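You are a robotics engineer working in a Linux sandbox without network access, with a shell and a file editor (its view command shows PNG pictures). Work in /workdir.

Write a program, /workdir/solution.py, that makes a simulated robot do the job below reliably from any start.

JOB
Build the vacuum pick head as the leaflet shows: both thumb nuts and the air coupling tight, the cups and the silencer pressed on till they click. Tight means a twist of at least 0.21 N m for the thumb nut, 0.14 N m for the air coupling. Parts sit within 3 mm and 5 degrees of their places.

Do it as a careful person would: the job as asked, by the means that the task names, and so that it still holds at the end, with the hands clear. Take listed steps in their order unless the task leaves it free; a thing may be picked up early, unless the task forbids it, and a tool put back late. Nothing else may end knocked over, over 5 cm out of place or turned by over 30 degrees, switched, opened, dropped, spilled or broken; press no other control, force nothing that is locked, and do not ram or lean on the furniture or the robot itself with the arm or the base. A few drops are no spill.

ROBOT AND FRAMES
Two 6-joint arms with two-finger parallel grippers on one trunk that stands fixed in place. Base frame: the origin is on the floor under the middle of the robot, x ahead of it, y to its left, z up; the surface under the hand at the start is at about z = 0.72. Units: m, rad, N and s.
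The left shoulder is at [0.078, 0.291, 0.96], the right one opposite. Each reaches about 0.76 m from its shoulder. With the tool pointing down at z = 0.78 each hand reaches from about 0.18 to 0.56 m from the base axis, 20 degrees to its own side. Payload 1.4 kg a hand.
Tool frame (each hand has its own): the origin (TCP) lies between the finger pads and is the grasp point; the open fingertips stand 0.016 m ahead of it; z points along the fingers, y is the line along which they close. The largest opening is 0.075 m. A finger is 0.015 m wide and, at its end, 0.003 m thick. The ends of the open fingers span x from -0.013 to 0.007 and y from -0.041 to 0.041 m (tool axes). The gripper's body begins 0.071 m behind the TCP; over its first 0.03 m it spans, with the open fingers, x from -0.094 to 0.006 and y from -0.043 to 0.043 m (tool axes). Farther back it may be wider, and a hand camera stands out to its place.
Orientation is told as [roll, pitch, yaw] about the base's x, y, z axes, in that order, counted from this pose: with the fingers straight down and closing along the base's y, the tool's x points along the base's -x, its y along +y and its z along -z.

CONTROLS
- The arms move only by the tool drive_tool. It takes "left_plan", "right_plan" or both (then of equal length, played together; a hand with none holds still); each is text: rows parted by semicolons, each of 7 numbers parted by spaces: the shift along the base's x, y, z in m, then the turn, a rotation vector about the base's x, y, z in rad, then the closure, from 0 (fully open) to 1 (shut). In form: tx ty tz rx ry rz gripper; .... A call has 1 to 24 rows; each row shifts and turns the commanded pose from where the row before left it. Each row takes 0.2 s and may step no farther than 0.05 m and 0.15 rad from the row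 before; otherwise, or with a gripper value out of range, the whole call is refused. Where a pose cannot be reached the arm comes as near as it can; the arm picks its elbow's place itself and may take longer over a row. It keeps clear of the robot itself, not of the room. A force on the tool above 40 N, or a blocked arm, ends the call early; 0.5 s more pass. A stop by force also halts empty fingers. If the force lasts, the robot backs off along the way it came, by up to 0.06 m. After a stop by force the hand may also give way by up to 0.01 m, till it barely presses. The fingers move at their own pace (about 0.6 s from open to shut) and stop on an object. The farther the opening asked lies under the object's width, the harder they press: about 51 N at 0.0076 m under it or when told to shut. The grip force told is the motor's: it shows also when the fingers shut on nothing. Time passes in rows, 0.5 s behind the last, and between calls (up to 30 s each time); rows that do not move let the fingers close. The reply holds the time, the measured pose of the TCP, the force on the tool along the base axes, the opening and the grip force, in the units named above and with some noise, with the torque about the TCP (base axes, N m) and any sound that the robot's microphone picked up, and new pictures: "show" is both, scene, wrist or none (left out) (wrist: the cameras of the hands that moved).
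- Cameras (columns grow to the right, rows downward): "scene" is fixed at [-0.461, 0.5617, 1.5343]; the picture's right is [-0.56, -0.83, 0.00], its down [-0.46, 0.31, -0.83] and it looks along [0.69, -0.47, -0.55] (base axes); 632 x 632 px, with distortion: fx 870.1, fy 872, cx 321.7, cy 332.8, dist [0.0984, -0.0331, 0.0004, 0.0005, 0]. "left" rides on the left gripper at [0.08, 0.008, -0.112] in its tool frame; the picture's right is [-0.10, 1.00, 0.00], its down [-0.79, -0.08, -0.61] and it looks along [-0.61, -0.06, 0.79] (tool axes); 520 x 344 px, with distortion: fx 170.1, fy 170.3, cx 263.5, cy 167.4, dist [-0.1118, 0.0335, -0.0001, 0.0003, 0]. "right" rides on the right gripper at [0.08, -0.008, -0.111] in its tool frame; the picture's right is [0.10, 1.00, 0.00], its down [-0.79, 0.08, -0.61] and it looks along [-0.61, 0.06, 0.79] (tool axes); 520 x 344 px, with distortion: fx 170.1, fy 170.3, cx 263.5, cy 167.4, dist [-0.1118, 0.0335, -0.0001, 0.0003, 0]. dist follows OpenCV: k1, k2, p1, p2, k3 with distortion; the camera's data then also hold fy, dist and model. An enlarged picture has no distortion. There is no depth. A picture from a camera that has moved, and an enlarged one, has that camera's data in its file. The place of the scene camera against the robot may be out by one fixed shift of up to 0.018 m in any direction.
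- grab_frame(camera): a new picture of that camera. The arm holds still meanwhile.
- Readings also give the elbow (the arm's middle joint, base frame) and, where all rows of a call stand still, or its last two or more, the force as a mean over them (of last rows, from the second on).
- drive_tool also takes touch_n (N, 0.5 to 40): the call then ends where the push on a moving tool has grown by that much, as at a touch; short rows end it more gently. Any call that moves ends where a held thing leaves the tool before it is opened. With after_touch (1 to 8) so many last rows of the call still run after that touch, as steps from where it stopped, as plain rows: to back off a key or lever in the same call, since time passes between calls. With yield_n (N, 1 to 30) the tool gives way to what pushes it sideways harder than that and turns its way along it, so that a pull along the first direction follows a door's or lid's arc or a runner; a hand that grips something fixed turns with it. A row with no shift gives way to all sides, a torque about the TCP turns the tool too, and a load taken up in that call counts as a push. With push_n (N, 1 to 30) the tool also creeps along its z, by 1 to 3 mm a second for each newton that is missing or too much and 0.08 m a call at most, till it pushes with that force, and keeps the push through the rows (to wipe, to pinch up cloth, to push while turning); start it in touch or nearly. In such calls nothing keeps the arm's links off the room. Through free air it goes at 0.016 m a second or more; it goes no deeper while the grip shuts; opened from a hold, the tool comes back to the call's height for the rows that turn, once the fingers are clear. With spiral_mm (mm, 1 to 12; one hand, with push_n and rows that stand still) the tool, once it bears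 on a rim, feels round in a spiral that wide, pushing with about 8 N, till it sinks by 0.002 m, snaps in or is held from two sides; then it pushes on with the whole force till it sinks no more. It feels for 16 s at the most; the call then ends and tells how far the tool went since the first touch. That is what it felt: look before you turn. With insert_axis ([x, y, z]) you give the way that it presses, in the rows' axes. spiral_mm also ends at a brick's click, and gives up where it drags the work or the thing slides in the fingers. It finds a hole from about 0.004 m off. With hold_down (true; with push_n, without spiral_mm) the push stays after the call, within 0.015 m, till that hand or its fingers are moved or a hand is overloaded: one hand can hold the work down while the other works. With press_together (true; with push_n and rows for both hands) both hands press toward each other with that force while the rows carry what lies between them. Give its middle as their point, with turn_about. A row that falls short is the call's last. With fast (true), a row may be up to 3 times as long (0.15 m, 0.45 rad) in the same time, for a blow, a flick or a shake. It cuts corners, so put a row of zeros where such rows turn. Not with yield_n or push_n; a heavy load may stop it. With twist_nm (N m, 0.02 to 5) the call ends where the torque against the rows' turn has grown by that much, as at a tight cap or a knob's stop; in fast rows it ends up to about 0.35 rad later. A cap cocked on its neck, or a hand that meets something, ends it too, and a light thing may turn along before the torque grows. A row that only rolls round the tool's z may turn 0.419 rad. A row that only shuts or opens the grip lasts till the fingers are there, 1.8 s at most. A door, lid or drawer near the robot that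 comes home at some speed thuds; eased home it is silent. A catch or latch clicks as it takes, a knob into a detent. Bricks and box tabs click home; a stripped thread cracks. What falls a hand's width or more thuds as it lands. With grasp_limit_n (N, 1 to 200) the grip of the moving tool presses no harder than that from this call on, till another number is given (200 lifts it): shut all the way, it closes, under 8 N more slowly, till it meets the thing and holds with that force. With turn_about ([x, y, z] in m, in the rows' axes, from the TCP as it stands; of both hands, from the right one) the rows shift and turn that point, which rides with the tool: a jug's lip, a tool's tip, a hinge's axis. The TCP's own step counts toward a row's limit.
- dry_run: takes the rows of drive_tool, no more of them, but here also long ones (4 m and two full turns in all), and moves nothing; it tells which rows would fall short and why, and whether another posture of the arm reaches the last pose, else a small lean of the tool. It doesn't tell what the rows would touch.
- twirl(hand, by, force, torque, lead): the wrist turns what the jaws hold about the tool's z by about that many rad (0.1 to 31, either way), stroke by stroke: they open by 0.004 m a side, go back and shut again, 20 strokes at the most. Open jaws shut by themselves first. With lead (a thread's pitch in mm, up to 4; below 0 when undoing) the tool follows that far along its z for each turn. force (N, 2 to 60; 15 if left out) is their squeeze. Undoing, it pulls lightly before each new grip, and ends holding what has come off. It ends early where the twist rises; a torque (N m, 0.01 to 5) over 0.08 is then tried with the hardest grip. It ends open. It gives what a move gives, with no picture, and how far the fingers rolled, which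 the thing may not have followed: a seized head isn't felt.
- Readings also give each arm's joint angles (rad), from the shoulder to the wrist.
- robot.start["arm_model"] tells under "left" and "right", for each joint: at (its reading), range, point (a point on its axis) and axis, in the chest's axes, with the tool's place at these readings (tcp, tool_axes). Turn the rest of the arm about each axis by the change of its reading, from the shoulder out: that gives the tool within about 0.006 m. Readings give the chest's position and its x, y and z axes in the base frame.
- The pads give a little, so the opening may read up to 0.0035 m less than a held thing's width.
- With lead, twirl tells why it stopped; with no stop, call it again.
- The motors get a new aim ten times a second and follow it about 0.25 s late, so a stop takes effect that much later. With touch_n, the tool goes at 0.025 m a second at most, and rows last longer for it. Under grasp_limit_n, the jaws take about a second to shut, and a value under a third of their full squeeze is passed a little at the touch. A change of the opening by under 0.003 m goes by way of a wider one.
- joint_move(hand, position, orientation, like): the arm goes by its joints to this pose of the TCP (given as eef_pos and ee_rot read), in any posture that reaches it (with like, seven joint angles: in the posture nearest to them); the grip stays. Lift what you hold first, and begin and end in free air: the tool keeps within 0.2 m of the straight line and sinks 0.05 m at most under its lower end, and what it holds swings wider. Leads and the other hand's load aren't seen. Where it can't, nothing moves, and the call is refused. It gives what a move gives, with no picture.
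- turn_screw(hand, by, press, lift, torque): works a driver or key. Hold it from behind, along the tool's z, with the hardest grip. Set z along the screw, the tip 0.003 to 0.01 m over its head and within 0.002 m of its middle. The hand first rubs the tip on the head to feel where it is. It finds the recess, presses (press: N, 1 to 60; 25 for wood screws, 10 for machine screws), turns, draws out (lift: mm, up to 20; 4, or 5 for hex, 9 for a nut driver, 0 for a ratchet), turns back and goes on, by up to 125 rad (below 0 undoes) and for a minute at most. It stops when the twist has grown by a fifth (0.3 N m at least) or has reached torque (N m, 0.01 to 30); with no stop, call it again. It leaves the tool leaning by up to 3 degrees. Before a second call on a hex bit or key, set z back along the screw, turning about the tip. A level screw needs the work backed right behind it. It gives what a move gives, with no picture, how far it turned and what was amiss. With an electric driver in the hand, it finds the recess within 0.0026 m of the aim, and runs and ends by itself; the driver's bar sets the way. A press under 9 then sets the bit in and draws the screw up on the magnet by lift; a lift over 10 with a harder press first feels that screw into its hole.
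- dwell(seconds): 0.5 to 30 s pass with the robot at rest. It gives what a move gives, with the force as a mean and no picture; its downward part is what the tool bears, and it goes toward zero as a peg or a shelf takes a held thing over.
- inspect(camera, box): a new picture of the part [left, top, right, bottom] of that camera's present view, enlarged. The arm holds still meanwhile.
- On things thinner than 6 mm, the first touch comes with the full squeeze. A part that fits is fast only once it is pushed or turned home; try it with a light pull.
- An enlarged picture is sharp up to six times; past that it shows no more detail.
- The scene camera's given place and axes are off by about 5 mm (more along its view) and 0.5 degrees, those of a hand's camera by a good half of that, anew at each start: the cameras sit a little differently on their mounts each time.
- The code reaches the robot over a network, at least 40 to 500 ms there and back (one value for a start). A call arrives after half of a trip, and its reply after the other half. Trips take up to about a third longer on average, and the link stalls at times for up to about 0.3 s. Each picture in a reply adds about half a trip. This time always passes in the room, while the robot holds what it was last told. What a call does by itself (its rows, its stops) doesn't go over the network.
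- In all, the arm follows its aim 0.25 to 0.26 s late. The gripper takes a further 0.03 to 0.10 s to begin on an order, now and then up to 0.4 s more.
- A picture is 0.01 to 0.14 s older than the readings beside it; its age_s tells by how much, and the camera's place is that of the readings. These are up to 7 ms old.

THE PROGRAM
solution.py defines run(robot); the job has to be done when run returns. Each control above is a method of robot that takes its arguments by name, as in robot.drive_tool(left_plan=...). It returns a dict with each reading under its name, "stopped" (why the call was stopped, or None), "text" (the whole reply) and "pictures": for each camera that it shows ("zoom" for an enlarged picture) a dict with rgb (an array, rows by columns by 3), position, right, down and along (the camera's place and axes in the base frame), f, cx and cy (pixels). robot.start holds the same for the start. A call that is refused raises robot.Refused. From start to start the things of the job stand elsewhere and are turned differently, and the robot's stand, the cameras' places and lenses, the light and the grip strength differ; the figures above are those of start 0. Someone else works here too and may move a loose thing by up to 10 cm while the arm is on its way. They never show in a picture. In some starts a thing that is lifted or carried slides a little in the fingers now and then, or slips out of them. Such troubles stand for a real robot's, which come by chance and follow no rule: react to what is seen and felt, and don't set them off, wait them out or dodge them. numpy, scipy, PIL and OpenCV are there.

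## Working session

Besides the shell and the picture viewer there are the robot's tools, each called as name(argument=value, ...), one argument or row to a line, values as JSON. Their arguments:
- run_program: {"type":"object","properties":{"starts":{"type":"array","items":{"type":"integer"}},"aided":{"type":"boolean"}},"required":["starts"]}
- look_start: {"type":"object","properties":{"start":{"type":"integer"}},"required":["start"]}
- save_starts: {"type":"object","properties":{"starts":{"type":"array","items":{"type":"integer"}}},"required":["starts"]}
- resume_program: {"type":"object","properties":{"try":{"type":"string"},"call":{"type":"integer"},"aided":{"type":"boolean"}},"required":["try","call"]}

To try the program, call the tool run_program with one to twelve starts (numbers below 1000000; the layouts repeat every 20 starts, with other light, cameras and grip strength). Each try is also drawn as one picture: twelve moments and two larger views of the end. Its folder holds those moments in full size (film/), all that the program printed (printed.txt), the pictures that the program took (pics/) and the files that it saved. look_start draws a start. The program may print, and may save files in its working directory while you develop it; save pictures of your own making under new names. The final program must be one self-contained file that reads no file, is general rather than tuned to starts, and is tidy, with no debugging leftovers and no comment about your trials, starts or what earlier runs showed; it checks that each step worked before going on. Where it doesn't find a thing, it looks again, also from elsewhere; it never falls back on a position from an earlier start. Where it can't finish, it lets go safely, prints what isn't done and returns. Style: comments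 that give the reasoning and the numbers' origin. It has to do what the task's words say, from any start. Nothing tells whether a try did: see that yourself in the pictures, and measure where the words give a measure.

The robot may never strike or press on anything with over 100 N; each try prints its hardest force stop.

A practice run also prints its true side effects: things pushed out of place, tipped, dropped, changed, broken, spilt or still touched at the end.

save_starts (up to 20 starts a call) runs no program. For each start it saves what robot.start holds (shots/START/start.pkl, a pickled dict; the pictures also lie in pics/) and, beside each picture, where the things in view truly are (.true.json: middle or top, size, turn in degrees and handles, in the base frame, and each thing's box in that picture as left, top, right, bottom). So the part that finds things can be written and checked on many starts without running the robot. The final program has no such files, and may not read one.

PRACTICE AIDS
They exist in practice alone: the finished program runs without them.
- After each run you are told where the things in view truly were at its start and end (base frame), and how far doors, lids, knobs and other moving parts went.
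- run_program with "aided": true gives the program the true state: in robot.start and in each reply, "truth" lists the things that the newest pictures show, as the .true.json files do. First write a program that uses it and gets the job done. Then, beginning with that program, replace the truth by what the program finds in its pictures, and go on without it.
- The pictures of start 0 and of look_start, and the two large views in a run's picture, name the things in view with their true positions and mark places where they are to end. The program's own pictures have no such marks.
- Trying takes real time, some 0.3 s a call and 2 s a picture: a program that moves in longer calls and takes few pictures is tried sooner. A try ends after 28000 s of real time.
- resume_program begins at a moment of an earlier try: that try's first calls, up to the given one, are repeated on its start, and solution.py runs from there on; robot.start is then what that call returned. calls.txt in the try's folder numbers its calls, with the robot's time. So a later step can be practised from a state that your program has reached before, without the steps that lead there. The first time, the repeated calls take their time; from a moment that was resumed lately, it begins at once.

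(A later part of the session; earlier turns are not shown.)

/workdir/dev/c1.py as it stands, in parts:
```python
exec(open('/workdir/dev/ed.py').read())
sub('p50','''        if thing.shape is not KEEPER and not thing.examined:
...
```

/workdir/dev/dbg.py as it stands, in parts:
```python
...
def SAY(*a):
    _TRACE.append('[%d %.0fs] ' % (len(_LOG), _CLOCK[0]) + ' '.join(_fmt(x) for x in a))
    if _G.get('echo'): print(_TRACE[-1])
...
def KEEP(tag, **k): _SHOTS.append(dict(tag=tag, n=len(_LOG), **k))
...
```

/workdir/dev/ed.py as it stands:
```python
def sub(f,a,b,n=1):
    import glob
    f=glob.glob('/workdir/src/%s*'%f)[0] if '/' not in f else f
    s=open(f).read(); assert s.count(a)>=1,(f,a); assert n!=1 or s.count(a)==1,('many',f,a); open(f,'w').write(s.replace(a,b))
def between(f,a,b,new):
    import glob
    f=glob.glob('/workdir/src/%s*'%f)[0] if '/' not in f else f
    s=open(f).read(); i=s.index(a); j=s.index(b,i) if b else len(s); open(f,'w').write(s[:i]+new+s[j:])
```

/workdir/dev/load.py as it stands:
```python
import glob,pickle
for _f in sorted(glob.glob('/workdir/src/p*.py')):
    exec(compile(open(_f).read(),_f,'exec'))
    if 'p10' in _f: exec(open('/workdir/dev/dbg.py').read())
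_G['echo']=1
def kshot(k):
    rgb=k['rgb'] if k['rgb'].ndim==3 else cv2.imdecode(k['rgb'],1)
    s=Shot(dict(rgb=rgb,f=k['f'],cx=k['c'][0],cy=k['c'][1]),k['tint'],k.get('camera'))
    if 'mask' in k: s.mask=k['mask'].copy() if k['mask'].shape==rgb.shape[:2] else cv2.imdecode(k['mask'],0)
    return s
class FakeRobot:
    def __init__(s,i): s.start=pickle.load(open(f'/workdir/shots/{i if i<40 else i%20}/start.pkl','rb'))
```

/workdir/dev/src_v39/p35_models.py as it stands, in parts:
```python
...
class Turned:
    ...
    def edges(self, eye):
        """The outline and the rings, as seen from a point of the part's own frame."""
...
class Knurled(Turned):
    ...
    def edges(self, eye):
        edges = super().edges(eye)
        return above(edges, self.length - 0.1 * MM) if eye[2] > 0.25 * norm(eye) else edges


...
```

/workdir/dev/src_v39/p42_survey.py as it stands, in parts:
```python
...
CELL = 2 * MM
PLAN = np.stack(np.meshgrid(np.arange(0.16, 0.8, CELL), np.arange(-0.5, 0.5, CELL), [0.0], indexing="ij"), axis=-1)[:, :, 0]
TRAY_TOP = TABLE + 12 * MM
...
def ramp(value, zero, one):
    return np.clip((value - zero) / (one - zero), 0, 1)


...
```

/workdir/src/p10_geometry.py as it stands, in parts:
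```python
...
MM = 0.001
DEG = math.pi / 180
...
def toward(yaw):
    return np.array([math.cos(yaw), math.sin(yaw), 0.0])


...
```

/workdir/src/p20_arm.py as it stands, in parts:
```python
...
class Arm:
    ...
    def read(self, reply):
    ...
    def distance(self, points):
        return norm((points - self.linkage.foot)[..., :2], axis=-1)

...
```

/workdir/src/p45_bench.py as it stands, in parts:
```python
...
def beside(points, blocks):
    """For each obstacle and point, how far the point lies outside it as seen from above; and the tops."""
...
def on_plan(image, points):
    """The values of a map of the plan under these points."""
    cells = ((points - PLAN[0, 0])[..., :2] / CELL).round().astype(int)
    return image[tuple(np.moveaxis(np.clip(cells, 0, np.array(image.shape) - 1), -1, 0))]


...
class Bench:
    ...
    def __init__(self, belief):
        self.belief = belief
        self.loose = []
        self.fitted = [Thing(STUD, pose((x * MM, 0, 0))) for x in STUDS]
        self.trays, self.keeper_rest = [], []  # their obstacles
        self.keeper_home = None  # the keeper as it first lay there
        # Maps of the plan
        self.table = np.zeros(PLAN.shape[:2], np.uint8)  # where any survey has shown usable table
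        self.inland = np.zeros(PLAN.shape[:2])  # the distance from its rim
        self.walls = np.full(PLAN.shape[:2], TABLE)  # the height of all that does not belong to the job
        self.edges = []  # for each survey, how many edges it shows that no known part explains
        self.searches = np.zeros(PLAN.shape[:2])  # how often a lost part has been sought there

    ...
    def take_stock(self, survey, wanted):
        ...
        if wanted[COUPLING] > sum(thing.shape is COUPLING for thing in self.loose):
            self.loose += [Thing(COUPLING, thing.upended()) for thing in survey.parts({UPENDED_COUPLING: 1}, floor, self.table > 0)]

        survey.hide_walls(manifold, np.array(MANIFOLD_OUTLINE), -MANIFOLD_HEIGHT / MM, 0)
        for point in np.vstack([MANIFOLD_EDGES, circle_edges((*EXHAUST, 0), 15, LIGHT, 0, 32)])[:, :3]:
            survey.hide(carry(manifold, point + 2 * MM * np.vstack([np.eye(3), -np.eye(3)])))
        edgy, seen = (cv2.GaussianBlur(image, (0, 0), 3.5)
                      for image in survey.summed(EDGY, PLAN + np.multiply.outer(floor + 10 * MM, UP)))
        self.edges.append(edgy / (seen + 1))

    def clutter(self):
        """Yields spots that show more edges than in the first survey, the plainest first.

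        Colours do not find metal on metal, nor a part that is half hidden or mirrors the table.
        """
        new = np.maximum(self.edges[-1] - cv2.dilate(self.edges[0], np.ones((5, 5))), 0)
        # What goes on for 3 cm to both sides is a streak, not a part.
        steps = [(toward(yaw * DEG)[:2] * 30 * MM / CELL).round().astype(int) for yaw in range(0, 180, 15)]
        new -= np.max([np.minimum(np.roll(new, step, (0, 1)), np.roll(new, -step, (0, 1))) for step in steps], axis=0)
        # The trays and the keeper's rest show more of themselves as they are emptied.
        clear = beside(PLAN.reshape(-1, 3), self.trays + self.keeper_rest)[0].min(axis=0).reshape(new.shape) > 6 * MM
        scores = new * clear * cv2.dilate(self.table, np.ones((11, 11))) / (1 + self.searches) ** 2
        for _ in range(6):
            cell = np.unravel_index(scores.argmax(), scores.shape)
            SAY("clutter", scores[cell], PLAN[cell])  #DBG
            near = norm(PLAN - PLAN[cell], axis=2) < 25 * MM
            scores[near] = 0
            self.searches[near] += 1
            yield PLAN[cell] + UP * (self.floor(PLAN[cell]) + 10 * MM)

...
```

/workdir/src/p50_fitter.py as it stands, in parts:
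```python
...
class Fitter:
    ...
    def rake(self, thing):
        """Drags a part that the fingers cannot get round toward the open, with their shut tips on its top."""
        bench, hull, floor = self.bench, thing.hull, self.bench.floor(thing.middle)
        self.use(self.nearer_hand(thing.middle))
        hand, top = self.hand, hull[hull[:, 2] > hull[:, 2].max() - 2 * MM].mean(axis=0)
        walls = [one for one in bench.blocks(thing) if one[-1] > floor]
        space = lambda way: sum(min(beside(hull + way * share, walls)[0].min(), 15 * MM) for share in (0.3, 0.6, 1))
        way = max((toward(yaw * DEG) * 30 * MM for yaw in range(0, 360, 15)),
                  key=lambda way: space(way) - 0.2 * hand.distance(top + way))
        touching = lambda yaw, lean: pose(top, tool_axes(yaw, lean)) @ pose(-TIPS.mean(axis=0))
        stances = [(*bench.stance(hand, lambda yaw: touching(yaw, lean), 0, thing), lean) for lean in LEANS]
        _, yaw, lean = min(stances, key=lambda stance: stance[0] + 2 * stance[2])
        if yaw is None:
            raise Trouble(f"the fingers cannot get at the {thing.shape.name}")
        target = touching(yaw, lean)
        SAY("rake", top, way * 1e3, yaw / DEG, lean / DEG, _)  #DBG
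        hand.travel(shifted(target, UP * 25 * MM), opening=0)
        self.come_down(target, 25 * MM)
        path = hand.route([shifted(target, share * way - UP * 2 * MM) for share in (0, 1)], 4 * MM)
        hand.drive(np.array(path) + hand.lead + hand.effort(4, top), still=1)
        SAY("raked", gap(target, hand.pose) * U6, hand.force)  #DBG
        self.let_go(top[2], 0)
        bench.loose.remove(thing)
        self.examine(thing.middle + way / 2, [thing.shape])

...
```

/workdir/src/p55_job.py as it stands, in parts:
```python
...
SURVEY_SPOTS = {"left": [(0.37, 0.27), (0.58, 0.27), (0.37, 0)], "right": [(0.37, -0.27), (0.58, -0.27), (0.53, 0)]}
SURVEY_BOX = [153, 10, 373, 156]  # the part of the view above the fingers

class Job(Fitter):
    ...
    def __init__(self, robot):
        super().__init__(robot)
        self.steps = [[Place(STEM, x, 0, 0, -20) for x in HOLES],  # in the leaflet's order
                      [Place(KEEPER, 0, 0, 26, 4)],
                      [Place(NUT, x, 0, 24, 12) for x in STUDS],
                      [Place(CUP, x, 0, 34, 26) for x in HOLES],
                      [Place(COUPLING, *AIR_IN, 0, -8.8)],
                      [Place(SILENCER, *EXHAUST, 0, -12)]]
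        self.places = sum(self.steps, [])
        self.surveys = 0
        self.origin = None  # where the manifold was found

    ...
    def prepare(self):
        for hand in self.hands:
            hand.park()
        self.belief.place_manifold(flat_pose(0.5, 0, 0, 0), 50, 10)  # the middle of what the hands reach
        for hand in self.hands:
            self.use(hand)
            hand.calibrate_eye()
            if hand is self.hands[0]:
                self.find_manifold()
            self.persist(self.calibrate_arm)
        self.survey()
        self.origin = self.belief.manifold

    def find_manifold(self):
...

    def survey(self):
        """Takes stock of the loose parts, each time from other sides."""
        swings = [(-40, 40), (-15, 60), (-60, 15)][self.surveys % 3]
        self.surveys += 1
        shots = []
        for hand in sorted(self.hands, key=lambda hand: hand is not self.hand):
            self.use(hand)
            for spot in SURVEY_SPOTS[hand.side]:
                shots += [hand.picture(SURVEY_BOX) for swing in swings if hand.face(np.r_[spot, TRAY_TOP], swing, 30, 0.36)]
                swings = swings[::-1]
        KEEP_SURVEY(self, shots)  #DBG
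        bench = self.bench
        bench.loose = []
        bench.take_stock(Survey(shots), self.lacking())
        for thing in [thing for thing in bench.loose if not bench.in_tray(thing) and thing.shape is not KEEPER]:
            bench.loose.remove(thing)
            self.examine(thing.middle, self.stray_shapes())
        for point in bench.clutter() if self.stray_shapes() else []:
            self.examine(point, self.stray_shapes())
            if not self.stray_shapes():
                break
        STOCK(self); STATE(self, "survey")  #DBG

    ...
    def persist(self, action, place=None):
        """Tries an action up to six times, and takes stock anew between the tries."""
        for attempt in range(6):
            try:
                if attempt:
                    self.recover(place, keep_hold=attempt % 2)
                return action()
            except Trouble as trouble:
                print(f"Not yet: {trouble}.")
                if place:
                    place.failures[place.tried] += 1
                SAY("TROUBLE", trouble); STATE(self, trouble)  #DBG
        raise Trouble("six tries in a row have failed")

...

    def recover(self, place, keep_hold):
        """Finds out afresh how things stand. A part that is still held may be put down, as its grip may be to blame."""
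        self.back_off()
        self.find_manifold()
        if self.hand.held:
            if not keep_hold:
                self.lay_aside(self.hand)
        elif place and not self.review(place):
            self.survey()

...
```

```bash
cd /workdir; cat src/p30* src/p35*; cat dev/e24.py; cat dev/n38.py
```

```text
# ---------------------------------------------------------------- pictures and edge fitting

# Colours are divided by the table's, which takes out the light and the camera's cast. Each
# channel below is then zero on the table and high on one kind of thing.
LIGHT, METAL, BRASS, RED, BLUE = range(5)
DARK, BARE, EDGY = LIGHT, 5, 6  # with the channels' names, these number the colours that a pixel can have
CHANNELS = np.array([[1 / 3, 1 / 3, 1 / 3], [-1, 0, 1], [0, 1, -1], [1, -4 / 3, 1 / 3], [-4 / 3, 0, 1]], np.float32)


def camera_pose(picture):
    return pose(picture["position"], squared(np.c_[picture["right"], picture["down"], picture["along"]]))


def wide_pixels(picture, points):
    """Where points of the camera's frame show in its wide view, which is distorted."""
    rays = points[:, :2] / np.maximum(points[:, 2:], 0.02)
    spot = np.minimum((rays ** 2).sum(axis=1, keepdims=True), 3)
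    first, second = picture["dist"][:2]
    return rays * (1 + first * spot + second * spot ** 2) * picture["f"] + (picture["cx"], picture["cy"])


def table_tint(picture):
    """The table's colour in a wide view of the middle of the bench.

    Of all that is not dark, paper and metal are colder than the table, and only a few parts warmer.
    """
    points = np.mgrid[0.36:0.58:0.005, -0.35:0.35:0.005, TABLE:TABLE + 1].reshape(3, -1).T
    pixels = wide_pixels(picture, carry(inv(camera_pose(picture)), points)).astype(int)
    columns, rows = pixels[((pixels >= 0) & (pixels < picture["rgb"].shape[1::-1])).all(axis=1)].T
    colours = picture["rgb"][rows, columns] + 1.0
    light = colours.mean(axis=1)
    hues = colours / light[:, None]
    bright, warmth = light > 0.6 * np.percentile(light, 75), hues[:, 0] - hues[:, 2]
    bare = bright & (np.abs(warmth - np.percentile(warmth[bright], 65)) < 0.05)
    return np.median(hues[bare], axis=0) * np.median(light[bare])


class Shot:
    """An enlarged picture. Its mask and its obstacles hide the things that are looked for."""

    def __init__(self, picture, tint, camera):
        self.rgb, self.camera = picture["rgb"], camera
        self.focal, self.centre = picture["f"], np.array([picture["cx"], picture["cy"]])
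        self.tint = tint  #DBG
        image = self.rgb.astype(np.float32) / np.float32(tint)
        self.channels = np.moveaxis(cv2.GaussianBlur(image, (0, 0), 0.7) @ CHANNELS.T, 2, 0)
        self.mask = np.zeros(self.rgb.shape[:2], np.uint8)
        self.obstacles = []

    def pixels(self, points):
        """Where points of the camera's frame show."""
        return points[..., :2] / np.maximum(points[..., 2:], 0.01) * self.focal + self.centre

    def cover(self, mask, points, margin=3):
        """Marks the convex hull of points of the camera's frame."""
        points = points[points[:, 2] > 0.02]
        if len(points) > 2:
            hull = cv2.convexHull(self.pixels(points).round().astype(np.int32))
            cv2.fillConvexPoly(mask, hull, 1)
            cv2.polylines(mask, [hull], True, 1, 2 * margin)

    def hide(self, points, margin=3):
        """Masks the convex hull of points of the room."""
        self.cover(self.mask, carry(inv(self.camera), points), margin)

    def sample(self, channel, pixels):
        """A channel's values at pixels; not a number outside the picture."""
        channel = np.broadcast_to(channel, pixels.shape[:-1])
        return map_coordinates(self.channels, [channel, pixels[..., 1], pixels[..., 0]], order=1, cval=np.nan)


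def edge_points(points, tangents, outward, channel, rise):
    """Rows that describe edges: rise is 1 where the channel rises outward, -1 where it falls, else 0."""
    count = len(points)
    return np.c_[points, np.broadcast_to(tangents, (count, 3)), np.broadcast_to(outward, (count, 3)),
                 np.broadcast_to(channel, count), np.broadcast_to(rise, count)]


NO_EDGES = np.zeros((0, 11))


def circle_edges(centre, radius, channel, rise, count=24):
    """A level circle, given in mm."""
    angles = np.arange(count) * 2 * math.pi / count
    outward = np.c_[np.cos(angles), np.sin(angles), np.zeros(count)]
    return edge_points((centre + radius * outward) * MM, np.cross(UP, outward), outward, channel, rise)


def line_edges(first, last, outward, channel, rise, pitch=3):
    """A straight edge, given in mm."""
    first, last = np.array(first, float), np.array(last, float)
    count = max(1, int(norm(last - first) / pitch))
    share = (np.arange(count)[:, None] + 0.5) / count
    return edge_points((first + share * (last - first)) * MM, unit(last - first), outward, channel, rise)


def moved_edges(frame, edges):
    axes = frame[:3, :3].T
    return np.c_[carry(frame, edges[:, :3]), edges[:, 3:6] @ axes, edges[:, 6:9] @ axes, edges[:, 9:]]


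def above(edges, height):
    return edges[edges[:, 2] > height]


def flattened(edges, eye):
    """The edges, moved along the lines of sight into the plane z = 0."""
    drop = lambda points: eye + (points - eye) * eye[2] / (eye[2] - points[:, 2:])
    points = drop(edges[:, :3])
    along = unit(drop(edges[:, :3] + 1e-4 * edges[:, 3:6]) - points)
    across = np.cross(along, UP)
    across *= np.sign((across * (drop(edges[:, :3] + 1e-4 * edges[:, 6:9]) - points)).sum(axis=1, keepdims=True))
    return np.c_[points, along, across, edges[:, 9:]]


def unmasked(shot, frame, edges, mask):
    """The edges that lie in the picture and are not hidden."""
    pixels = shot.pixels(carry(frame, edges[:, :3]))
    return edges[map_coordinates(mask, pixels[:, ::-1].T, order=0, cval=1) == 0]


def edge_normals(shot, frame, edges):
    """The edges' pixels, and their outward normals in the picture."""
    seen = moved_edges(frame, edges)
    pixels = shot.pixels(seen[:, :3])
    along = unit(shot.pixels(seen[:, :3] + 1e-4 * seen[:, 3:6]) - pixels)
    normals = np.c_[along[:, 1], -along[:, 0]]
    outward = shot.pixels(seen[:, :3] + 1e-4 * seen[:, 6:9]) - pixels
    return pixels, normals * np.where((outward * normals).sum(axis=1) < 0, -1, 1)[:, None]


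def nearest_steps(shot, edges, pixels, normals, reach):
    """Along each normal, the offset of the best step within reach, and whether there is one."""
    offsets = np.arange(-reach - 1.5, reach + 1.6, 0.5)
    values = shot.sample(edges[:, 9:10], pixels[:, None] + offsets[:, None] * normals[:, None])
    slopes = np.nan_to_num(values[:, 2:] - values[:, :-2])
    slopes = np.where(edges[:, 10:] == 0, np.abs(slopes), slopes * edges[:, 10:])
    before, here, after = slopes[:, :-2], slopes[:, 1:-1], slopes[:, 2:]
    offsets = offsets[2:-2]
    peaks = np.where((here >= before) & (here >= after), here, 0)
    best = np.arange(len(edges)), (peaks / (1 + (offsets / reach) ** 2)).argmax(axis=1)
    between = 0.25 * (before[best] - after[best]) / np.minimum(before[best] - 2 * here[best] + after[best], -1e-6)
    return offsets[best[1]] + np.clip(between, -0.5, 0.5), peaks[best] > 0.012  # the grain stays below that


class Fit:
    """The pose (in the camera's frame) at which a model's edges lie on the picture's.

    model(frame) gives the edges that show at that pose. The search along the edges' normals
    narrows through the reaches (pixels), and the guess with its covariance counts as a prior.
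    """

    def __init__(self, shot, guess, cov, model, reaches, start=None):
        self.frame = guess if start is None else start
        self.edges, self.information, self.hits, self.share, self.least_share = NO_EDGES, np.zeros((6, 6)), 0, 0.0, 0.0
        prior = inv(cov)
        self.guess, self.prior = guess, cov  #DBG
        for reach in reaches:
            edges = model(self.frame)
            if len(edges) < 8:
                return
            pixels, normals = edge_normals(shot, self.frame, edges)
            offsets, found = nearest_steps(shot, edges, pixels, normals, reach)
            targets = pixels + normals * offsets[:, None]
            for _ in range(3):
                points = carry(self.frame, edges[:, :3])
                pixels = shot.pixels(points)
                misses = ((targets - pixels) * normals).sum(axis=1)
                by_shift = np.c_[normals * shot.focal, -((pixels - shot.centre) * normals).sum(axis=1)]
                by_shift = by_shift / np.maximum(points[:, 2:], 0.01) @ self.frame[:3, :3]
                jacobian = np.c_[by_shift, np.cross(edges[:, :3], by_shift)]
                weights = found / (1 + (2.5 * misses / reach) ** 2) ** 2
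                information = jacobian.T @ (jacobian * weights[:, None])
                pull = jacobian.T @ (weights * misses) - prior @ step_between(guess, self.frame)
                self.frame = nudge(self.frame, np.linalg.solve(information + prior, pull))
        self.edges, self.good = edges, found & (np.abs(misses) < 1.2)
        self.information, self.hits, self.share = information, int(self.good.sum()), self.good.mean()
        self.cov = inv(information + prior)
        # Straight edges are found along anything straight, so the share in the worst direction tells more.
        kept = normals[self.good]
        self.least_share = np.linalg.eigvals(inv(normals.T @ normals + np.eye(2)) @ kept.T @ kept).real.min()
        self.pixels = pixels  #DBG


def search_plane(shot, plane, edges, span, yaws, cell):
    """The level pose, near that of the plane, where a flat model's edges agree best with the picture.

    The picture is redrawn as seen from straight above, so that a shift is a plain correlation.
    Returns the mean agreement (up to 1) and the pose in the camera's frame.
    """
    half = int(norm(edges[:, :2], axis=1).max() / cell) + 2
    grid = np.arange(-half - int(span / cell), half + int(span / cell) + 1) * cell
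    x, y = np.meshgrid(grid, grid)
    source = shot.pixels(carry(plane, np.stack([x, y, 0 * x], axis=-1))).astype(np.float32)
    redraw = lambda image: cv2.remap(image, source, None, cv2.INTER_LINEAR)
    valid = cv2.erode(redraw(1 - shot.mask), np.ones((5, 5)))
    slopes = {}
    for channel in np.unique(edges[:, 9]).astype(int):
        above = cv2.GaussianBlur(redraw(shot.channels[channel]), (0, 0), 1.3)
        slope = np.dstack([cv2.Sobel(above, -1, 1, 0), cv2.Sobel(above, -1, 0, 1)]) / 8
        strong = 0.04 if channel == LIGHT else 0.02  # slopes beyond this count all the same
        slopes[channel] = slope * (valid / (norm(slope, axis=2) + strong))[..., None]
    best = -1, None
    for yaw in yaws:
        turned = moved_edges(flat_pose(0, 0, 0, yaw), edges)
        columns, rows = (turned[:, :2] / cell).round().astype(int).T + half
        agreement = 0
        for channel, slope in slopes.items():
            template = np.zeros((2 * half + 1, 2 * half + 1, 2), np.float32)
            np.add.at(template, (rows, columns), turned[:, 6:8] * turned[:, 10:] * (turned[:, 9:10] == channel))
            agreement += cv2.matchTemplate(slope.astype(np.float32), template, cv2.TM_CCORR)
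        _, value, _, (column, row) = cv2.minMaxLoc(agreement)
        if value / len(edges) > best[0]:
            best = value / len(edges), plane @ flat_pose(grid[column + half], grid[row + half], 0, yaw)
    return best
# ---------------------------------------------------------------- the things, measured in pictures (mm)

class Turned:
    """A turned part. Its frame stands in the middle of its lower end, with z along its axis.

    profile: (z, radius, channel) from the bottom up; the channel belongs to the stretch below.
    rings: (z, radius, channel, rise) of circles on its faces; bands: the same on its wall, with the rise upward.
    paint: (z, radius, colour) of spots on the side that faces the eye; the first has its main colour.
    The fingers take it within grip_span when it stands, and at one of the waists, best the first, when it lies.
    Let go at a tilt of up to sway (degrees, two thirds of the angle at which it would topple), it rights itself.
    """

    def __init__(self, name, profile, rings, paint, grip_radius, grip_span, waists, sway=0, bands=()):
        self.name, self.paint = name, paint
        self.heights, self.radii = np.array([row[:2] for row in profile], float).T * MM
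        self.channels = [row[2] for row in profile]
        self.length, self.radius = self.heights[-1], self.radii.max()
        self.grip_radius, self.grip_span, self.waists = grip_radius * MM, np.array(grip_span) * MM, np.array(waists) * MM
        self.waist, self.sway = self.waists[0], sway * DEG
        circles = [circle_edges((0, 0, z), r, *look, count=int(8 + 5 * r)) for z, r, *look in [*rings, *bands]]
        for band in circles[len(rings):]:
            band[:, 6:9] = UP
        self.rings = np.vstack([NO_EDGES] + circles)
        angles = np.arange(12) * math.pi / 6
        self.hull = np.array([(r * math.cos(a), r * math.sin(a), z)
                              for z, r in zip(self.heights, self.radii) for a in angles])

    def blocked(self, points, eye, both_ways):
        """Whether the lines of sight through these points pass through the part."""
        lengths = np.arange(-40 if both_ways else 1, 40, 0.7) * MM
        line = points[:, None] + lengths[:, None] * unit(eye - points)[:, None]
        room = np.interp(line[..., 2], self.heights, self.radii, left=0, right=0)
        return (np.hypot(line[..., 0], line[..., 1]) < room - 0.15 * MM).any(axis=1)

    def edges(self, eye):
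        """The outline and the rings, as seen from a point of the part's own frame."""
        corners = np.c_[np.r_[0, self.radii, 0], np.r_[self.heights[0], self.heights, self.length]]
        runs = np.diff(corners, axis=0)
        faces = unit(np.c_[runs[:, 1], -runs[:, 0]])  # outward normals, as (radial, axial)
        channels = self.channels + self.channels[-1:]
        rows = []
        for i, ((radial, axial), run) in enumerate(zip(faces, runs)):
            # A face turns away from the eye along two lines.
            if radial > 0.05:
                count = max(1, int(norm(run) / MM))
                r, z = (corners[i] + run * (np.arange(count)[:, None] + 0.5) / count).T
                cosine = (r - axial * (eye[2] - z) / radial) / max(norm(eye[:2]), 1e-6)
                r, z, cosine = (v[np.abs(cosine) < 1] for v in (r, z, cosine))
                for side in (-1, 1):
                    angles = heading(eye) + side * np.arccos(cosine)
                    out = np.c_[np.cos(angles), np.sin(angles), 0 * angles]
                    rows.append((out * r[:, None] + UP * z[:, None], out * radial + UP * axial, channels[i]))
            # A rim is an outline where just one of its two faces is seen.
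            if i and runs[i - 1, 0] * run[1] > runs[i - 1, 1] * run[0]:
                r, z = corners[i]
                angles = np.arange(0, 2 * math.pi, MM / r)
                out = np.c_[np.cos(angles), np.sin(angles), 0 * angles]
                points = out * r + UP * z
                below, above = (out * a + UP * b for a, b in faces[i - 1:i + 1])
                facing = [((eye - points) * normal).sum(axis=1, keepdims=True) for normal in (below, above)]
                rim = (facing[0] * facing[1] < 0)[:, 0]
                outward = unit(below * np.abs(facing[1]) + above * np.abs(facing[0]))
                rows.append((points[rim], outward[rim], channels[i if radial > 0.05 else i - 1]))
        outline = np.vstack([NO_EDGES] + [
            edge_points(points, unit(np.cross(outward, eye - points)), outward, channel, 0 if channel == LIGHT else -1)
            for points, outward, channel in rows if channel is not None])
        return np.vstack([outline[~self.blocked(outline[:, :3], eye, True)],
                          self.rings[~self.blocked(self.rings[:, :3], eye, False)]])


class Knurled(Turned):
    """From above only its top face gives sharp edges, as the knurl mirrors what stands round it."""

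    def edges(self, eye):
        edges = super().edges(eye)
        return above(edges, self.length - 0.1 * MM) if eye[2] > 0.25 * norm(eye) else edges


STEM = Turned("stem", [(0, 4.4, BRASS), (1.5, 5.9, BRASS), (4.5, 5.9, BRASS), (12, 5.9, None), (20, 5.9, BRASS),
                       (20, 9, BRASS), (24, 9, BRASS), (24, 5.8, BRASS), (44.6, 5.8, BRASS), (46, 4.3, BRASS),
                       (46, 3.3, BRASS), (50, 3.3, BRASS), (50, 3.65, BRASS), (52.7, 3.65, BRASS), (54, 2.5, BRASS)],
              [(54, 1.5, LIGHT, 1)],
              [(32, 5.8, BRASS), (17, 5.9, BRASS), (23, 9, BRASS), (41, 5.8, BRASS), (51, 3, BRASS)],
              grip_radius=5.5, grip_span=(26.5, 45), waists=(36, 41, 9))
CUP = Turned("cup", [(0, 7.4, BLUE), (10, 7.4, BLUE), (11, 6.2, BLUE), (13.5, 8.8, BLUE), (16, 6.2, BLUE),
                     (18.5, 8.8, BLUE), (21, 6.2, BLUE), (24, 10, BLUE)],
             [(24, 10, BLUE, 0)], [(12, 7.4, BLUE), (3, 7.4, BLUE), (22, 8, BLUE), (23, -8, BLUE)],
             grip_radius=9, grip_span=(7, 24), waists=(15,), sway=20)
NUT = Knurled("nut", [(0, 9, LIGHT), (5, 9, LIGHT), (5, 14, None), (14.4, 14, LIGHT), (15, 13.2, None)],
              [(15, 4.4, LIGHT, 0), (15, 13.2, LIGHT, 0), (0, 5, LIGHT, 0), (0, 8.9, LIGHT, 0), (5, 13.7, LIGHT, 0)],
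              [(15, 9, METAL), (15, -9, METAL)], grip_radius=14, grip_span=(4, 14), waists=(9.5,), sway=30)
COUPLING = Turned("coupling", [(0, 6, None), (8, 6, None), (8, 12.8, LIGHT), (21, 12.8, LIGHT), (22, 12, None),
                               (22, 8.6, None), (23, 8.6, None), (33.5, 8.6, BLUE), (34.5, 8.6, None), (34.5, 6, None),
                               (36.2, 6, None), (36.2, 9, BLUE), (40, 9, BLUE)],
                  [(40, 4, BLUE, 0)], [(33, 8.6, BLUE), (26, 8.6, BLUE), (40, -7, BLUE), (22, 11, METAL)],
                  grip_radius=13, grip_span=(11.5, 21), waists=(34, 15), sway=10)
SILENCER = Turned("silencer", [(0, 3.05, LIGHT), (1, 3.95, LIGHT), (12, 3.95, LIGHT), (12, 8.5, LIGHT), (16.2, 8.5, LIGHT),
                               (16.2, 8, None), (46, 8, LIGHT), (48, 6.5, LIGHT)],
                  [], [(33, 8, METAL), (21, 8, METAL), (44, 8, METAL), (47, -5, METAL), (14, 8.5, DARK)],
                  grip_radius=8, grip_span=(24, 46), waists=(36, 28, 42), bands=[(16.22, 8, LIGHT, 1)])
# On its head the coupling hides most of its blue under its hexagon, so it is looked for as another shape.
UPENDED_COUPLING = Turned("coupling", [(0, 9, None), (18, 9, None), (18, 12.8, None), (32, 12.8, None), (32, 6, None), (40, 6, None)],
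                          [], [(32, 9, METAL), (32, -9, METAL), (39, 3, METAL), (2, 9, BLUE)],
                          grip_radius=13, grip_span=(18, 32), waists=(25,))

TIGHT = {NUT: 0.21, COUPLING: 0.14}  # N m, from the job
CLICKING = CUP, SILENCER
PITCH = 1.25 * MM  # of both threads

# The manifold's frame lies in the middle of its bar's top face, x along the bar, the block at -y.
MANIFOLD_HEIGHT = 34 * MM
HOLES = [-80, -48, -16, 16, 48, 80]
STUDS = [-126, 126]
AIR_IN, EXHAUST = (-32, -52), (32, -52)
MANIFOLD_OUTLINE = [(142, 20), (-142, 20), (-142, -20), (-54, -20), (-54, -72), (54, -72), (54, -20), (142, -20)]


def outline_edges(corners, channel, rise):
    corners = [np.r_[corner, 0.0] for corner in corners]
    return np.vstack([line_edges(a, b, np.cross(unit(b - a), UP), channel, rise)
                      for a, b in zip(corners, corners[1:] + corners[:1])])


MANIFOLD_EDGES = np.vstack([circle_edges((x, 0, 0), 6.4, LIGHT, 1) for x in HOLES] + [
    circle_edges((*AIR_IN, 0), 6.4, LIGHT, 1), circle_edges((*EXHAUST, 0), 4.43, LIGHT, 1, 18),
    circle_edges((*AIR_IN, 0.2), 16.05, BLUE, -1, 32), circle_edges((*AIR_IN, 0.2), 13.86, BLUE, 1, 32),
    outline_edges(MANIFOLD_OUTLINE, METAL, -1)])

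STUD = Turned("stud", [(0, 8, None), (4, 8, None), (4, 4, None), (24, 4, None)], [], [],
              grip_radius=4, grip_span=(13.5, 24), waists=(19,))


class Keeper:
    """The red plate. Its frame lies in the middle of its lower face, x along it."""

    name = "keeper"
    half_size = np.array([141, 15]) * MM
    length, radius = 8 * MM, 15 * MM  # its height and half its width
    grip_radius, waist, waists, sway = 15 * MM, 4 * MM, [4 * MM], 0
    outline = np.array([(141, 15), (-141, 15), (-141, -15), (141, -15)])
    hull = np.array([(x, y, z) for x in np.linspace(-141, 141, 13) for y in (-15, 15) for z in (0, 8)]) * MM
    holes = np.vstack([circle_edges((x, 0, 8), 6.9 if x in HOLES else 4.9, RED, 1, 20) for x in HOLES + STUDS])

    def edges(self, eye):
        """The holes and the outline, which runs along the foot of those sides that face the eye."""
        corners, rows = np.c_[self.outline, np.zeros(4)], [self.holes]
        for a, b in zip(corners, np.roll(corners, -1, axis=0)):
            outward = np.cross(unit(b - a), UP)
            height = UP * (0 if (eye - a * MM) @ outward > 0 else 8)
            rows.append(line_edges(a + height, b + height, outward, RED, -1))
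        return np.vstack(rows)


KEEPER = Keeper()

# A finger's outline as its camera sees it: x, the distance outward from the pad, and z of the tool.
FINGER = np.array([(-44, 2.1, -26), (-21, 0.3, -1.5), (-5.3, 0, 15.1), (5.7, 0.1, 15.4), (6.1, 2.7, 15.5),
                   (6, 5.5, 0.4), (5.9, 7.8, -12), (5.8, 18.8, -38.2)])
FINGER_ROOT = np.array([(6, 0, -70), (6, 36, -70), (-90, 0, -70), (-90, 30, -70)])


def finger_points(points, opening, side):
    """Points of one finger in the tool's frame, in mm."""
    return (points + (0, opening / MM / 2, 0)) * (1, side, 1)


def finger_edges(opening):
    rows = []
    for side in (-1, 1):
        corners = finger_points(FINGER, opening, side)
        outward = [(0, -side, 0)] * 3 + [(0, 0, 1)] + [(0, side, 0)] * 3
        rows += [line_edges(a, b, out, LIGHT, 1, pitch=1) for a, b, out in zip(corners, corners[1:], outward)]
    return np.vstack(rows)


def hand_points(opening):
    """Points over the fingers, the gripper's body and the camera, in the tool's frame."""
    finger = []
    for z in np.r_[np.arange(15.5, -20, -3), np.arange(-24, -72, -8)]:
        thick = np.interp(-z, [-15.5, -0.4, 12, 38, 70], [3, 5.5, 7.8, 18.8, 36])
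        far = np.interp(-z, [-15.5, 1.5, 70], [-5.3, -21, -90])
        for x in np.linspace(6, far, 6):
            finger += [(x, 0, z), (x, thick * np.interp(-x, [10, 60], [1, 0.6]), z)]
    fingers = [finger_points(np.array(finger), opening, side) for side in (-1, 1)]
    body = [(x, y, -71) for x in np.linspace(-94, 6, 6) for y in np.linspace(-50, 50, 6)]
    camera = [(x, y, z) for x, z in ((68, -118), (90, -102), (108, -124)) for y in (-24, -8, 8, 24)]
    return np.vstack(fingers + [body, camera]) * MM
import random
_insert = Fitter.insert
def _dropping(self, place, yaw):
    R = _G.setdefault('R', random.Random(int(self.origin[0, 3] * 1e6)))
    hand = self.hand
    if R.random() < {'stem': .25, 'keeper': .4, 'nut': .8, 'cup': .4, 'coupling': .8, 'silencer': .8}[place.shape.name] and not hasattr(place, 'dropped'):
        place.dropped = True
        a, b = hand.pose, hand.holding(flat_pose(*self.seat(place).frame[:3, 3], yaw))
        u = R.uniform(0, 1.0)
        p = a[:3, 3] * (1 - u) + b[:3, 3] * u; p[2] = R.uniform(.84, .875)
        g = gap(a, b)[3:]
        t = pose(p, turn(g * u) @ a[:3, :3])
        if place.shape is not KEEPER: t = t @ pose(axes=turn((0, R.uniform(-.4, .4), 0)))
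        hand.travel(hand.eased(t))
        SAY('DROP', place.shape.name, hand.pose[:3, 3])
        Arm.drive(hand, [], opening=.06, still=2)
        hand.grip(0)
    return _insert(self, place, yaw)
Fitter.insert = _dropping
def _fill(self, place):
    if not place.thing:
        self.insert(place, self.fetch(place))
    if place.shape in TIGHT:
        self.hand.face(self.seat(place).waist, 0, 45, 0.2)
    height = self.height_over_seat(place)
    if height > (place.depth - 2 * MM if place.shape in TIGHT else 2.2 * MM):
        raise Trouble(f"{place} stands {height / MM:.0f} mm too high")
    place.thing.frame = place.frame @ pose(UP * max(height, 0) * (place.shape in TIGHT))
    place.done = True
    DONE(self, place, height)
Job.fill = _fill
_persist = Job.persist
def _p(self, action, place=None):
    for attempt in range(4):
        try:
            if attempt:
                self.recover(place, 1)
            return action()
        except Trouble as trouble:
            print(f"Not yet: {trouble}.")
            SAY("TROUBLE", trouble, [(t['centre'], t['yaw'], t['tilt']) for t in _TRUTH[0] or [] if place and place.shape.name in t['name'] and t['tilt'] > 10]); STATE(self, trouble)
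    print('GIVEN UP', place); SAY('GIVEN UP', place)
    if place is None or place.shape is KEEPER: raise Trouble('given up')
    self.back_off()
    if self.hand.held: self.lay_aside(self.hand)
Job.persist = _p
import sys
exec(open('/workdir/dev/data.py').read())
_G['echo']=0
CASES=[('043_start68',(3,4,5),NUT),('038_start35',(3,4,5,9),NUT),('035_start36',(4,),NUT),('038_start26',(6,),NUT),('038_start30',(3,),NUT),('038_start30',(4,),NUT),
 ('035_start36',(11,12),SILENCER),('034_start24',(2,3),COUPLING),('035_start39',(8,),COUPLING),('035_start28',(3,4,11),NUT)]
rows=[]
for run,ns,shape in CASES:
    J=resurvey(run,1); B=J.bench
    for n in ns:
        D=data(run,('survey%d'%n,)); J.belief.mean[:]=D[0]['mean']; B.fitted=[Thing(SHAPES[a],f) for a,f in D[0]['fitted']]
        w=Counter({s[0].shape:len(s)-sum(t.shape is s[0].shape for t in B.fitted) for s in J.steps}); w[shape]-=1
        B.loose=[]; B.take_stock(Survey([kshot(k) for k in D]),w); shots=[kshot(k) for k in D]; row=[]
        for p in B.clutter():
            sc=float(_TRACE[-1].split()[3]); best=None
            for s in shots:
                q=s.pixels(carry(inv(s.camera),p)); m=min(*q,*(s.mask.shape[::-1]-q))
                if m>5 and not s.mask[int(q[1]),int(q[0])]:
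                    v=unit(s.camera[:3,3]-p)[2]+min(m,30)/100
                    if best is None or v>best[0]: best=v,s,q
            im=np.zeros((100,100,3),np.uint8)
            if best: _,s,q=best; im=cv2.warpAffine(s.rgb,np.array([[1,0,50-q[0]],[0,1,50-q[1]]]),(100,100))
            cv2.putText(im,'%.2f'%sc+(' %s %d'%(run[-2:],n) if not row else ''),(2,11),0,.4,(255,255,0),1); row.append(im)
        rows+=row
sheet(rows,12)
```

```bash
cd /workdir; ls runs | tail -15; ls runs/043_start68; cat dev/data.py; cat dev/ed.py; cat build.py
```

```text
042_start52
042_start54
042_start58
043_start60
043_start61
043_start62
043_start63
043_start64
043_start65
043_start66
043_start67
043_start68
043_start69
043_start70
043_start71
calls.txt
film
film.png
kept.pkl
log.pkl
pics
printed.txt
solution.py
trace.txt
v0098_load.jpg
v0321_man.jpg
v0449_seat.jpg
v0508_seat.jpg
v0549_lying.jpg
v0559_lying.jpg
v0568_lying.jpg
v0578_lying.jpg
v0592_seat.jpg
v0640_lying.jpg
v0650_lying.jpg
v0659_lying.jpg
v0668_lying.jpg
v0677_lying.jpg
v0686_lying.jpg
v0695_lying.jpg
v0705_seat.jpg
v0745_lying.jpg
v0755_lying.jpg
v0765_lying.jpg
v0774_lying.jpg
v0783_lying.jpg
v0793_lying.jpg
v0803_lying.jpg
v0813_seat.jpg
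v0854_lying.jpg
v0865_lying.jpg
v0875_lying.jpg
v0893_lying.jpg
exec(open('/workdir/dev/load.py').read())
SHAPES={s.name:s for s in (STEM,CUP,NUT,COUPLING,SILENCER,KEEPER,STUD)}
def data(pattern,tags,what=None):
    out=[]
    for d in sorted(glob.glob('/workdir/runs/'+pattern)):
        for k in pickle.load(open(d+'/kept.pkl','rb')):
            if k['tag'] in tags and (what is None or k.get('what')==what): k['run']=d.split('/')[-1]; out.append(k)
    return out
def draw(shot,fits,text='',size=260,pad=25):
    px=np.vstack([f.pixels for f in fits]); lo=px.min(0)-pad; hi=px.max(0)+pad; s=size/(hi-lo).max(); c=(lo+hi)/2
    M=np.array([[s,0,size/2-s*c[0]],[0,s,size/2-s*c[1]]]); im=cv2.warpAffine(shot.rgb,M,(size,size),flags=cv2.INTER_CUBIC)
    for f in fits:
        for q,g in zip(f.pixels,f.good): cv2.circle(im,tuple(int(round(x*8)) for x in M@np.r_[q,1]),6,(0,255,0) if g else (255,0,255),-1,cv2.LINE_AA,3)
    cv2.putText(im,text,(3,14),0,.45,(255,255,0),1); return im
def sheet(ims,cols):
    ims=ims+[0*ims[0]]*(-len(ims)%cols)
    cv2.imwrite('/workdir/view/o.jpg',np.vstack([np.hstack(ims[i:i+cols]) for i in range(0,len(ims),cols)])[...,::-1],[1,92])
def krefit(k,shape,reaches=(10,6,4,3,2,2),shot=None,start=None):
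    shot=shot or kshot(k)
    deck=-1 if k['tag']!='seat' else {'silencer':13,'coupling':9,'nut':1,'cup':-13,'stem':21,'keeper':-3}[shape.name]*MM
    model=lambda frame: unmasked(shot,frame,above(shape.edges(inv(frame)[:3,3]),deck),shot.mask)
    return shot,Fit(shot,k['guess'],k['prior'],model,reaches,k['frame'] if start is None else start)
def restore(k):
    J=Job(FakeRobot(int(k['run'].split('start')[1]))); B=J.bench
    def th(t):
        if not t: return None
        x=Thing(SHAPES[t[0]],t[1]); x.doubt=t[2]; return x
    J.belief.mean[:]=k['mean']; J.belief.cov[:]=k['cov']; B.loose=[th(t) for t in k['loose']]; B.fitted=[th(t) for t in k['fitted']]; B.trays=k['trays']; B.keeper_rest=k['rest']; B.walls=k['walls']; B.inland=k['inland']
    for h,(e,q,held) in zip(J.hands,k['hands']): h.eye,h.joints,h.held=e,q,th(held)
    J.hand=J.hands[k['hand']]
    for p,i in zip(J.places,k['places']): p.thing=None if i is None else B.fitted[i]
    return J
def resurvey(run,n=1,wanted=None):
    D=data(run,('survey%d'%n,)); J=Job(FakeRobot(int(run.split('start')[1]))); J.belief.mean[:]=D[0]['mean']
    J.bench.fitted=[Thing(SHAPES[a],f) for a,f in D[0]['fitted']]
    w={s[0].shape:len(s)-sum(t.shape is s[0].shape for t in J.bench.fitted) for s in J.steps}
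    J.sv=Survey([kshot(k) for k in D]); J.bench.take_stock(J.sv,wanted or w); return J
def sub(f,a,b,n=1):
    import glob
    f=glob.glob('/workdir/src/%s*'%f)[0] if '/' not in f else f
    s=open(f).read(); assert s.count(a)>=1,(f,a); assert n!=1 or s.count(a)==1,('many',f,a); open(f,'w').write(s.replace(a,b))
def between(f,a,b,new):
    import glob
    f=glob.glob('/workdir/src/%s*'%f)[0] if '/' not in f else f
    s=open(f).read(); i=s.index(a); j=s.index(b,i) if b else len(s); open(f,'w').write(s[:i]+new+s[j:])
"""build.py [extra files] : development build; build.py final : the tidy file"""
import sys,glob,re,base64,zlib
final=sys.argv[1:]==['final']
parts=[open(f).read().strip('\n') for f in sorted(glob.glob('/workdir/src/p*.py'))]
parts=[p for p in parts if p]
if not final: parts[1:1]=[open('/workdir/dev/dbg.py').read()];parts+=[open(f).read() if f.endswith('.py') else '_BLOB=%r'%base64.b64encode(zlib.compress(open(f,'rb').read())) for f in sys.argv[1:]]
s='\n\n\n'.join(parts)+'\n'
if final: s=''.join(l for l in s.splitlines(True) if '#DBG' not in l)
open('/workdir/solution.py','w').write(s);compile(s,'solution.py','exec');print(len(s.splitlines()),'lines')
```

View /workdir/start0/pics/000_scene.png

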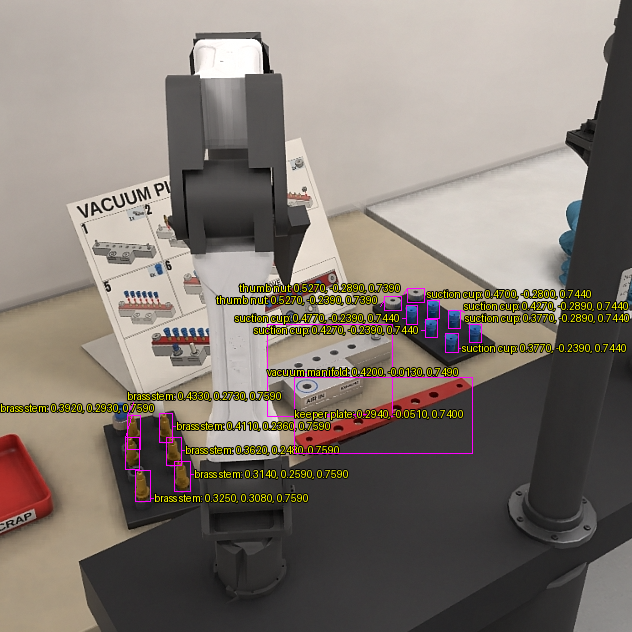

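```bash
cd /workdir; cat dev/dbg.py | head -120; cat > dev/t1.py <<'EOF'
exec(open('/workdir/dev/ed.py').read())
sub('p55','''        self.surveys = 0
''','')
sub('p55','''    def survey(self):
        """Takes stock of the loose parts, each time from other sides."""
        swings = [(-40, 40), (-15, 60), (-60, 15)][self.surveys % 3]
        self.surveys += 1
        shots = []
''','''    def survey(self, swings):
        """Takes stock of the loose parts, seen at both of these swings."""
        shots = []
''')
sub('p55','''        self.survey()
        self.origin''','''        self.survey(SURVEY_SWINGS[0])
        self.origin''')
sub('p55','''SURVEY_BOX =''','''# A search begins from the sides of the first survey, where changes show best, and goes on from others.
SURVEY_SWINGS = (-40, 40), (-15, 60), (-60, 15)
SURVEY_BOX =''')
sub('p55','''self.recover(place, keep_hold=attempt % 2)''','''self.recover(place, keep_hold=attempt % 2, swings=SURVEY_SWINGS[(attempt - 1) % 3])''')
sub('p55','''    def recover(self, place, keep_hold):''','''    def recover(self, place, keep_hold, swings):''')
sub('p55','''            self.survey()

    def review''','''            self.survey(swings)

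    def review''')
EOF
python3 dev/t1.py; grep -n "surveys" src/* dev/dbg.py
```

```text
import pickle as _pk, os as _os, time as _time
np.set_printoptions(suppress=True, precision=2, linewidth=200)
U6 = np.r_[[1e3] * 3, [1 / DEG] * 3]
_LOG = []; _SHOTS = []; _TRUTH = [None]; _CLOCK = [0.]; _TRACE = []; VERBOSE = [0]; _G = {}; _T0 = _time.process_time()
def _fmt(x): return '%.2f' % x if isinstance(x, (float, np.floating)) else np.array2string(x, precision=3 if np.abs(x).max() < .9 else 1) if isinstance(x, np.ndarray) else str(x)
def SAY(*a):
    _TRACE.append('[%d %.0fs] ' % (len(_LOG), _CLOCK[0]) + ' '.join(_fmt(x) for x in a))
    if _G.get('echo'): print(_TRACE[-1])
def LOG(arm, name, arguments, reply):
    r = {k: v for k, v in reply.items() if k not in ('pictures', 'text', 'truth')}
    if reply.get('truth'): _TRUTH[0] = reply['truth']
    _CLOCK[0] = reply.get('clock', _CLOCK[0])
    _LOG.append(dict(side=arm.side, name=name, args=arguments, reply=r, q=arm.joints.copy(), cmd=arm.command.copy(), mean=arm.belief.mean.copy()))
    t = [l for l in reply['text'].split('\n') if not l.startswith(('clock', 'left_', 'right_', 'chest', 'truth', 'left joints', 'right joints', 'stops so far'))]
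    if name not in ('inspect', 'grab_frame') and (reply['stopped'] or t): SAY('REPLY', arm.side, reply['stopped'], ' | '.join(t)[:300])
def SHOW(tag, shot, fits=(), *a, bad=False):
    SAY(tag, ' '.join('%d/%.2f' % (f.hits, f.share) for f in fits), *a, 'PIC' if bad else '')
    if tag in ('load', 'part', 'seat', 'man', 'lying') and _G.get('keep', 1):
        KEEP(tag, what=a[0], rgb=cv2.imencode('.jpg', shot.rgb, [cv2.IMWRITE_JPEG_QUALITY, 95])[1], f=shot.focal, c=shot.centre, mask=cv2.imencode('.png', shot.mask)[1], tint=shot.tint, camera=shot.camera,
             frame=fits[0].frame, guess=fits[0].guess, prior=fits[0].prior, share=fits[0].share, fitted=[(t.shape.name, t.frame) for t in _G['job'].bench.fitted])
    if not (bad or VERBOSE[0]): return
    im = cv2.resize(shot.rgb, None, fx=2, fy=2, interpolation=cv2.INTER_CUBIC)
    c = cv2.findContours(shot.mask, cv2.RETR_LIST, cv2.CHAIN_APPROX_NONE)[0]
    cv2.drawContours(im, [x * 2 for x in c], -1, (255, 255, 0), 1)
    for f in fits:
        if hasattr(f, 'pixels'):
            for q, g in zip(f.pixels, f.good): cv2.circle(im, tuple(int(round(x)) for x in (q + .5) * 2 - .5), 1, (0, 255, 0) if g else (255, 0, 255), -1)
    name = 'v%04d_%s' % (len(_LOG), tag); cv2.putText(im, name, (5, 22), 0, .8, (255, 255, 255), 2)
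    cv2.imwrite(name + '.jpg', im[..., ::-1], [cv2.IMWRITE_JPEG_QUALITY, 80])
def KEEP(tag, **k): _SHOTS.append(dict(tag=tag, n=len(_LOG), **k))
def KEEP_SURVEY(job, shots):
    for s in shots: KEEP('survey%d' % job.surveys, rgb=cv2.imencode('.jpg', s.rgb, [cv2.IMWRITE_JPEG_QUALITY, 95])[1], f=s.focal, c=s.centre, mask=cv2.imencode('.png', s.mask)[1], tint=s.tint, camera=s.camera, mean=job.belief.mean.copy(), fitted=[(t.shape.name, t.frame) for t in job.bench.fitted])
def STOCK(job):
    L = job.bench.loose
    SAY('stock', ' '.join('%s:%d' % (n, sum(t.shape.name == n for t in L)) for n in ('stem', 'keeper', 'nut', 'cup', 'coupling', 'silencer')), 'least %.2f' % min([getattr(t, 'score', 1) for t in L] + [1]), 'lying', [(t.shape.name, t.waist.round(3), t.frame[:3, 2].round(2)) for t in L if not t.stands])
def TRUE(shape, frame, r=.03):
    return [t['centre'] + [t['yaw'], t['tilt']] for t in _TRUTH[0] or [] if (shape.name if shape else 'nut') in t['name'] and norm(np.array(t['centre'][:2]) - frame[:2, 3]) < r][:2]
def DONE(job, place, height):
    m = [t['centre'][:2] + [t['yaw']] for t in _TRUTH[0] or [] if 'manifold' in t['name']]
    SAY('DONE', str(place), height * 1e3, m)
def START(job, robot): _G['job'] = job
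def SAVE():
    SAY('cpu', _time.process_time() - _T0)
    open('trace.txt', 'w').write('\n'.join(_TRACE) + '\n')
    _pk.dump(_LOG, open('log.pkl', 'wb'))
    if _SHOTS: _pk.dump(_SHOTS, open('kept.pkl', 'wb'))
def STATE(job, why):
    th = lambda t: t and (t.shape.name, t.frame, t.doubt)
    b = job.bench
    KEEP('state', why=str(why), mean=job.belief.mean.copy(), cov=job.belief.cov.copy(), loose=[th(t) for t in b.loose], fitted=[th(t) for t in b.fitted], trays=b.trays, rest=b.keeper_rest,
         walls=b.walls.astype('f4'), inland=b.inland.astype('f4'), hand=job.hands.index(job.hand), hands=[(h.eye, h.joints, th(h.held)) for h in job.hands], places=[p.thing and b.fitted.index(p.thing) for p in job.places])
dev/dbg.py:32:    for s in shots: KEEP('survey%d' % job.surveys, rgb=cv2.imencode('.jpg', s.rgb, [cv2.IMWRITE_JPEG_QUALITY, 95])[1], f=s.focal, c=s.centre, mask=cv2.imencode('.png', s.mask)[1], tint=s.tint, camera=s.camera, mean=job.belief.mean.copy(), fitted=[(t.shape.name, t.frame) for t in job.bench.fitted])
```

```bash
cd /workdir; cat > dev/t2.py <<'EOF'
exec(open('/workdir/dev/ed.py').read())
sub('/workdir/dev/dbg.py',"""    for s in shots: KEEP('survey%d' % job.surveys,""","""    _G['surveys'] = _G.get('surveys', 0) + 1
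    for s in shots: KEEP('survey%d' % _G['surveys'],""")
sub('p45','''        self.edges = []  # for each survey, how many edges it shows that no known part explains
''','''        self.first_edges = self.new_edges = None  # edges that no known part explains: at first, and since then
''')
sub('p45','''        self.edges.append(edgy / (seen + 1))
''','''        if self.first_edges is None:  # what has hardly been seen is given the benefit of the doubt
            self.first_edges = cv2.dilate((edgy + 0.2) / (seen + 1), np.ones((5, 5)))
        self.new_edges = np.maximum(edgy / (seen + 1) - self.first_edges, 0)
''')
between('p45','        new = np.maximum(self.edges[-1]','            SAY("clutter"','''        new = self.new_edges
        # What goes on for 3 cm to both sides is a streak, not a part.
        steps = [(toward(yaw * DEG)[:2] * 30 * MM / CELL).round().astype(int) for yaw in range(0, 180, 15)]
        streaks = np.max([np.minimum(np.roll(new, step, (0, 1)), np.roll(new, -step, (0, 1))) for step in steps], axis=0)
        # The trays and the keeper's rest show more of themselves as they are emptied.
        away = beside(PLAN.reshape(-1, 3), self.trays + self.keeper_rest)[0].min(axis=0).reshape(new.shape)
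        scores = (new - streaks) * ramp(away, 4 * MM, 16 * MM) * cv2.dilate(self.table, np.ones((11, 11))) / (1 + self.searches) ** 2
        for _ in range(6):
            cell = np.unravel_index(scores.argmax(), scores.shape)
            if scores[cell] <= 0:
                return
''')
sub('p42','np.arange(-0.5, 0.5, CELL)','np.arange(-0.5, 0.6, CELL)')
sub('p50','''key=lambda way: space(way) - 0.2 * hand.distance(top + way))''','''key=lambda way: space(way) + min(on_plan(bench.inland, top + way), 40 * MM) - 0.2 * hand.distance(top + way))''')
EOF
python3 dev/t2.py; python3 build.py; time python3 dev/n38.py
```

```text
2408 lines
real	2m4.308s
user	2m1.174s
sys	0m6.531s
```

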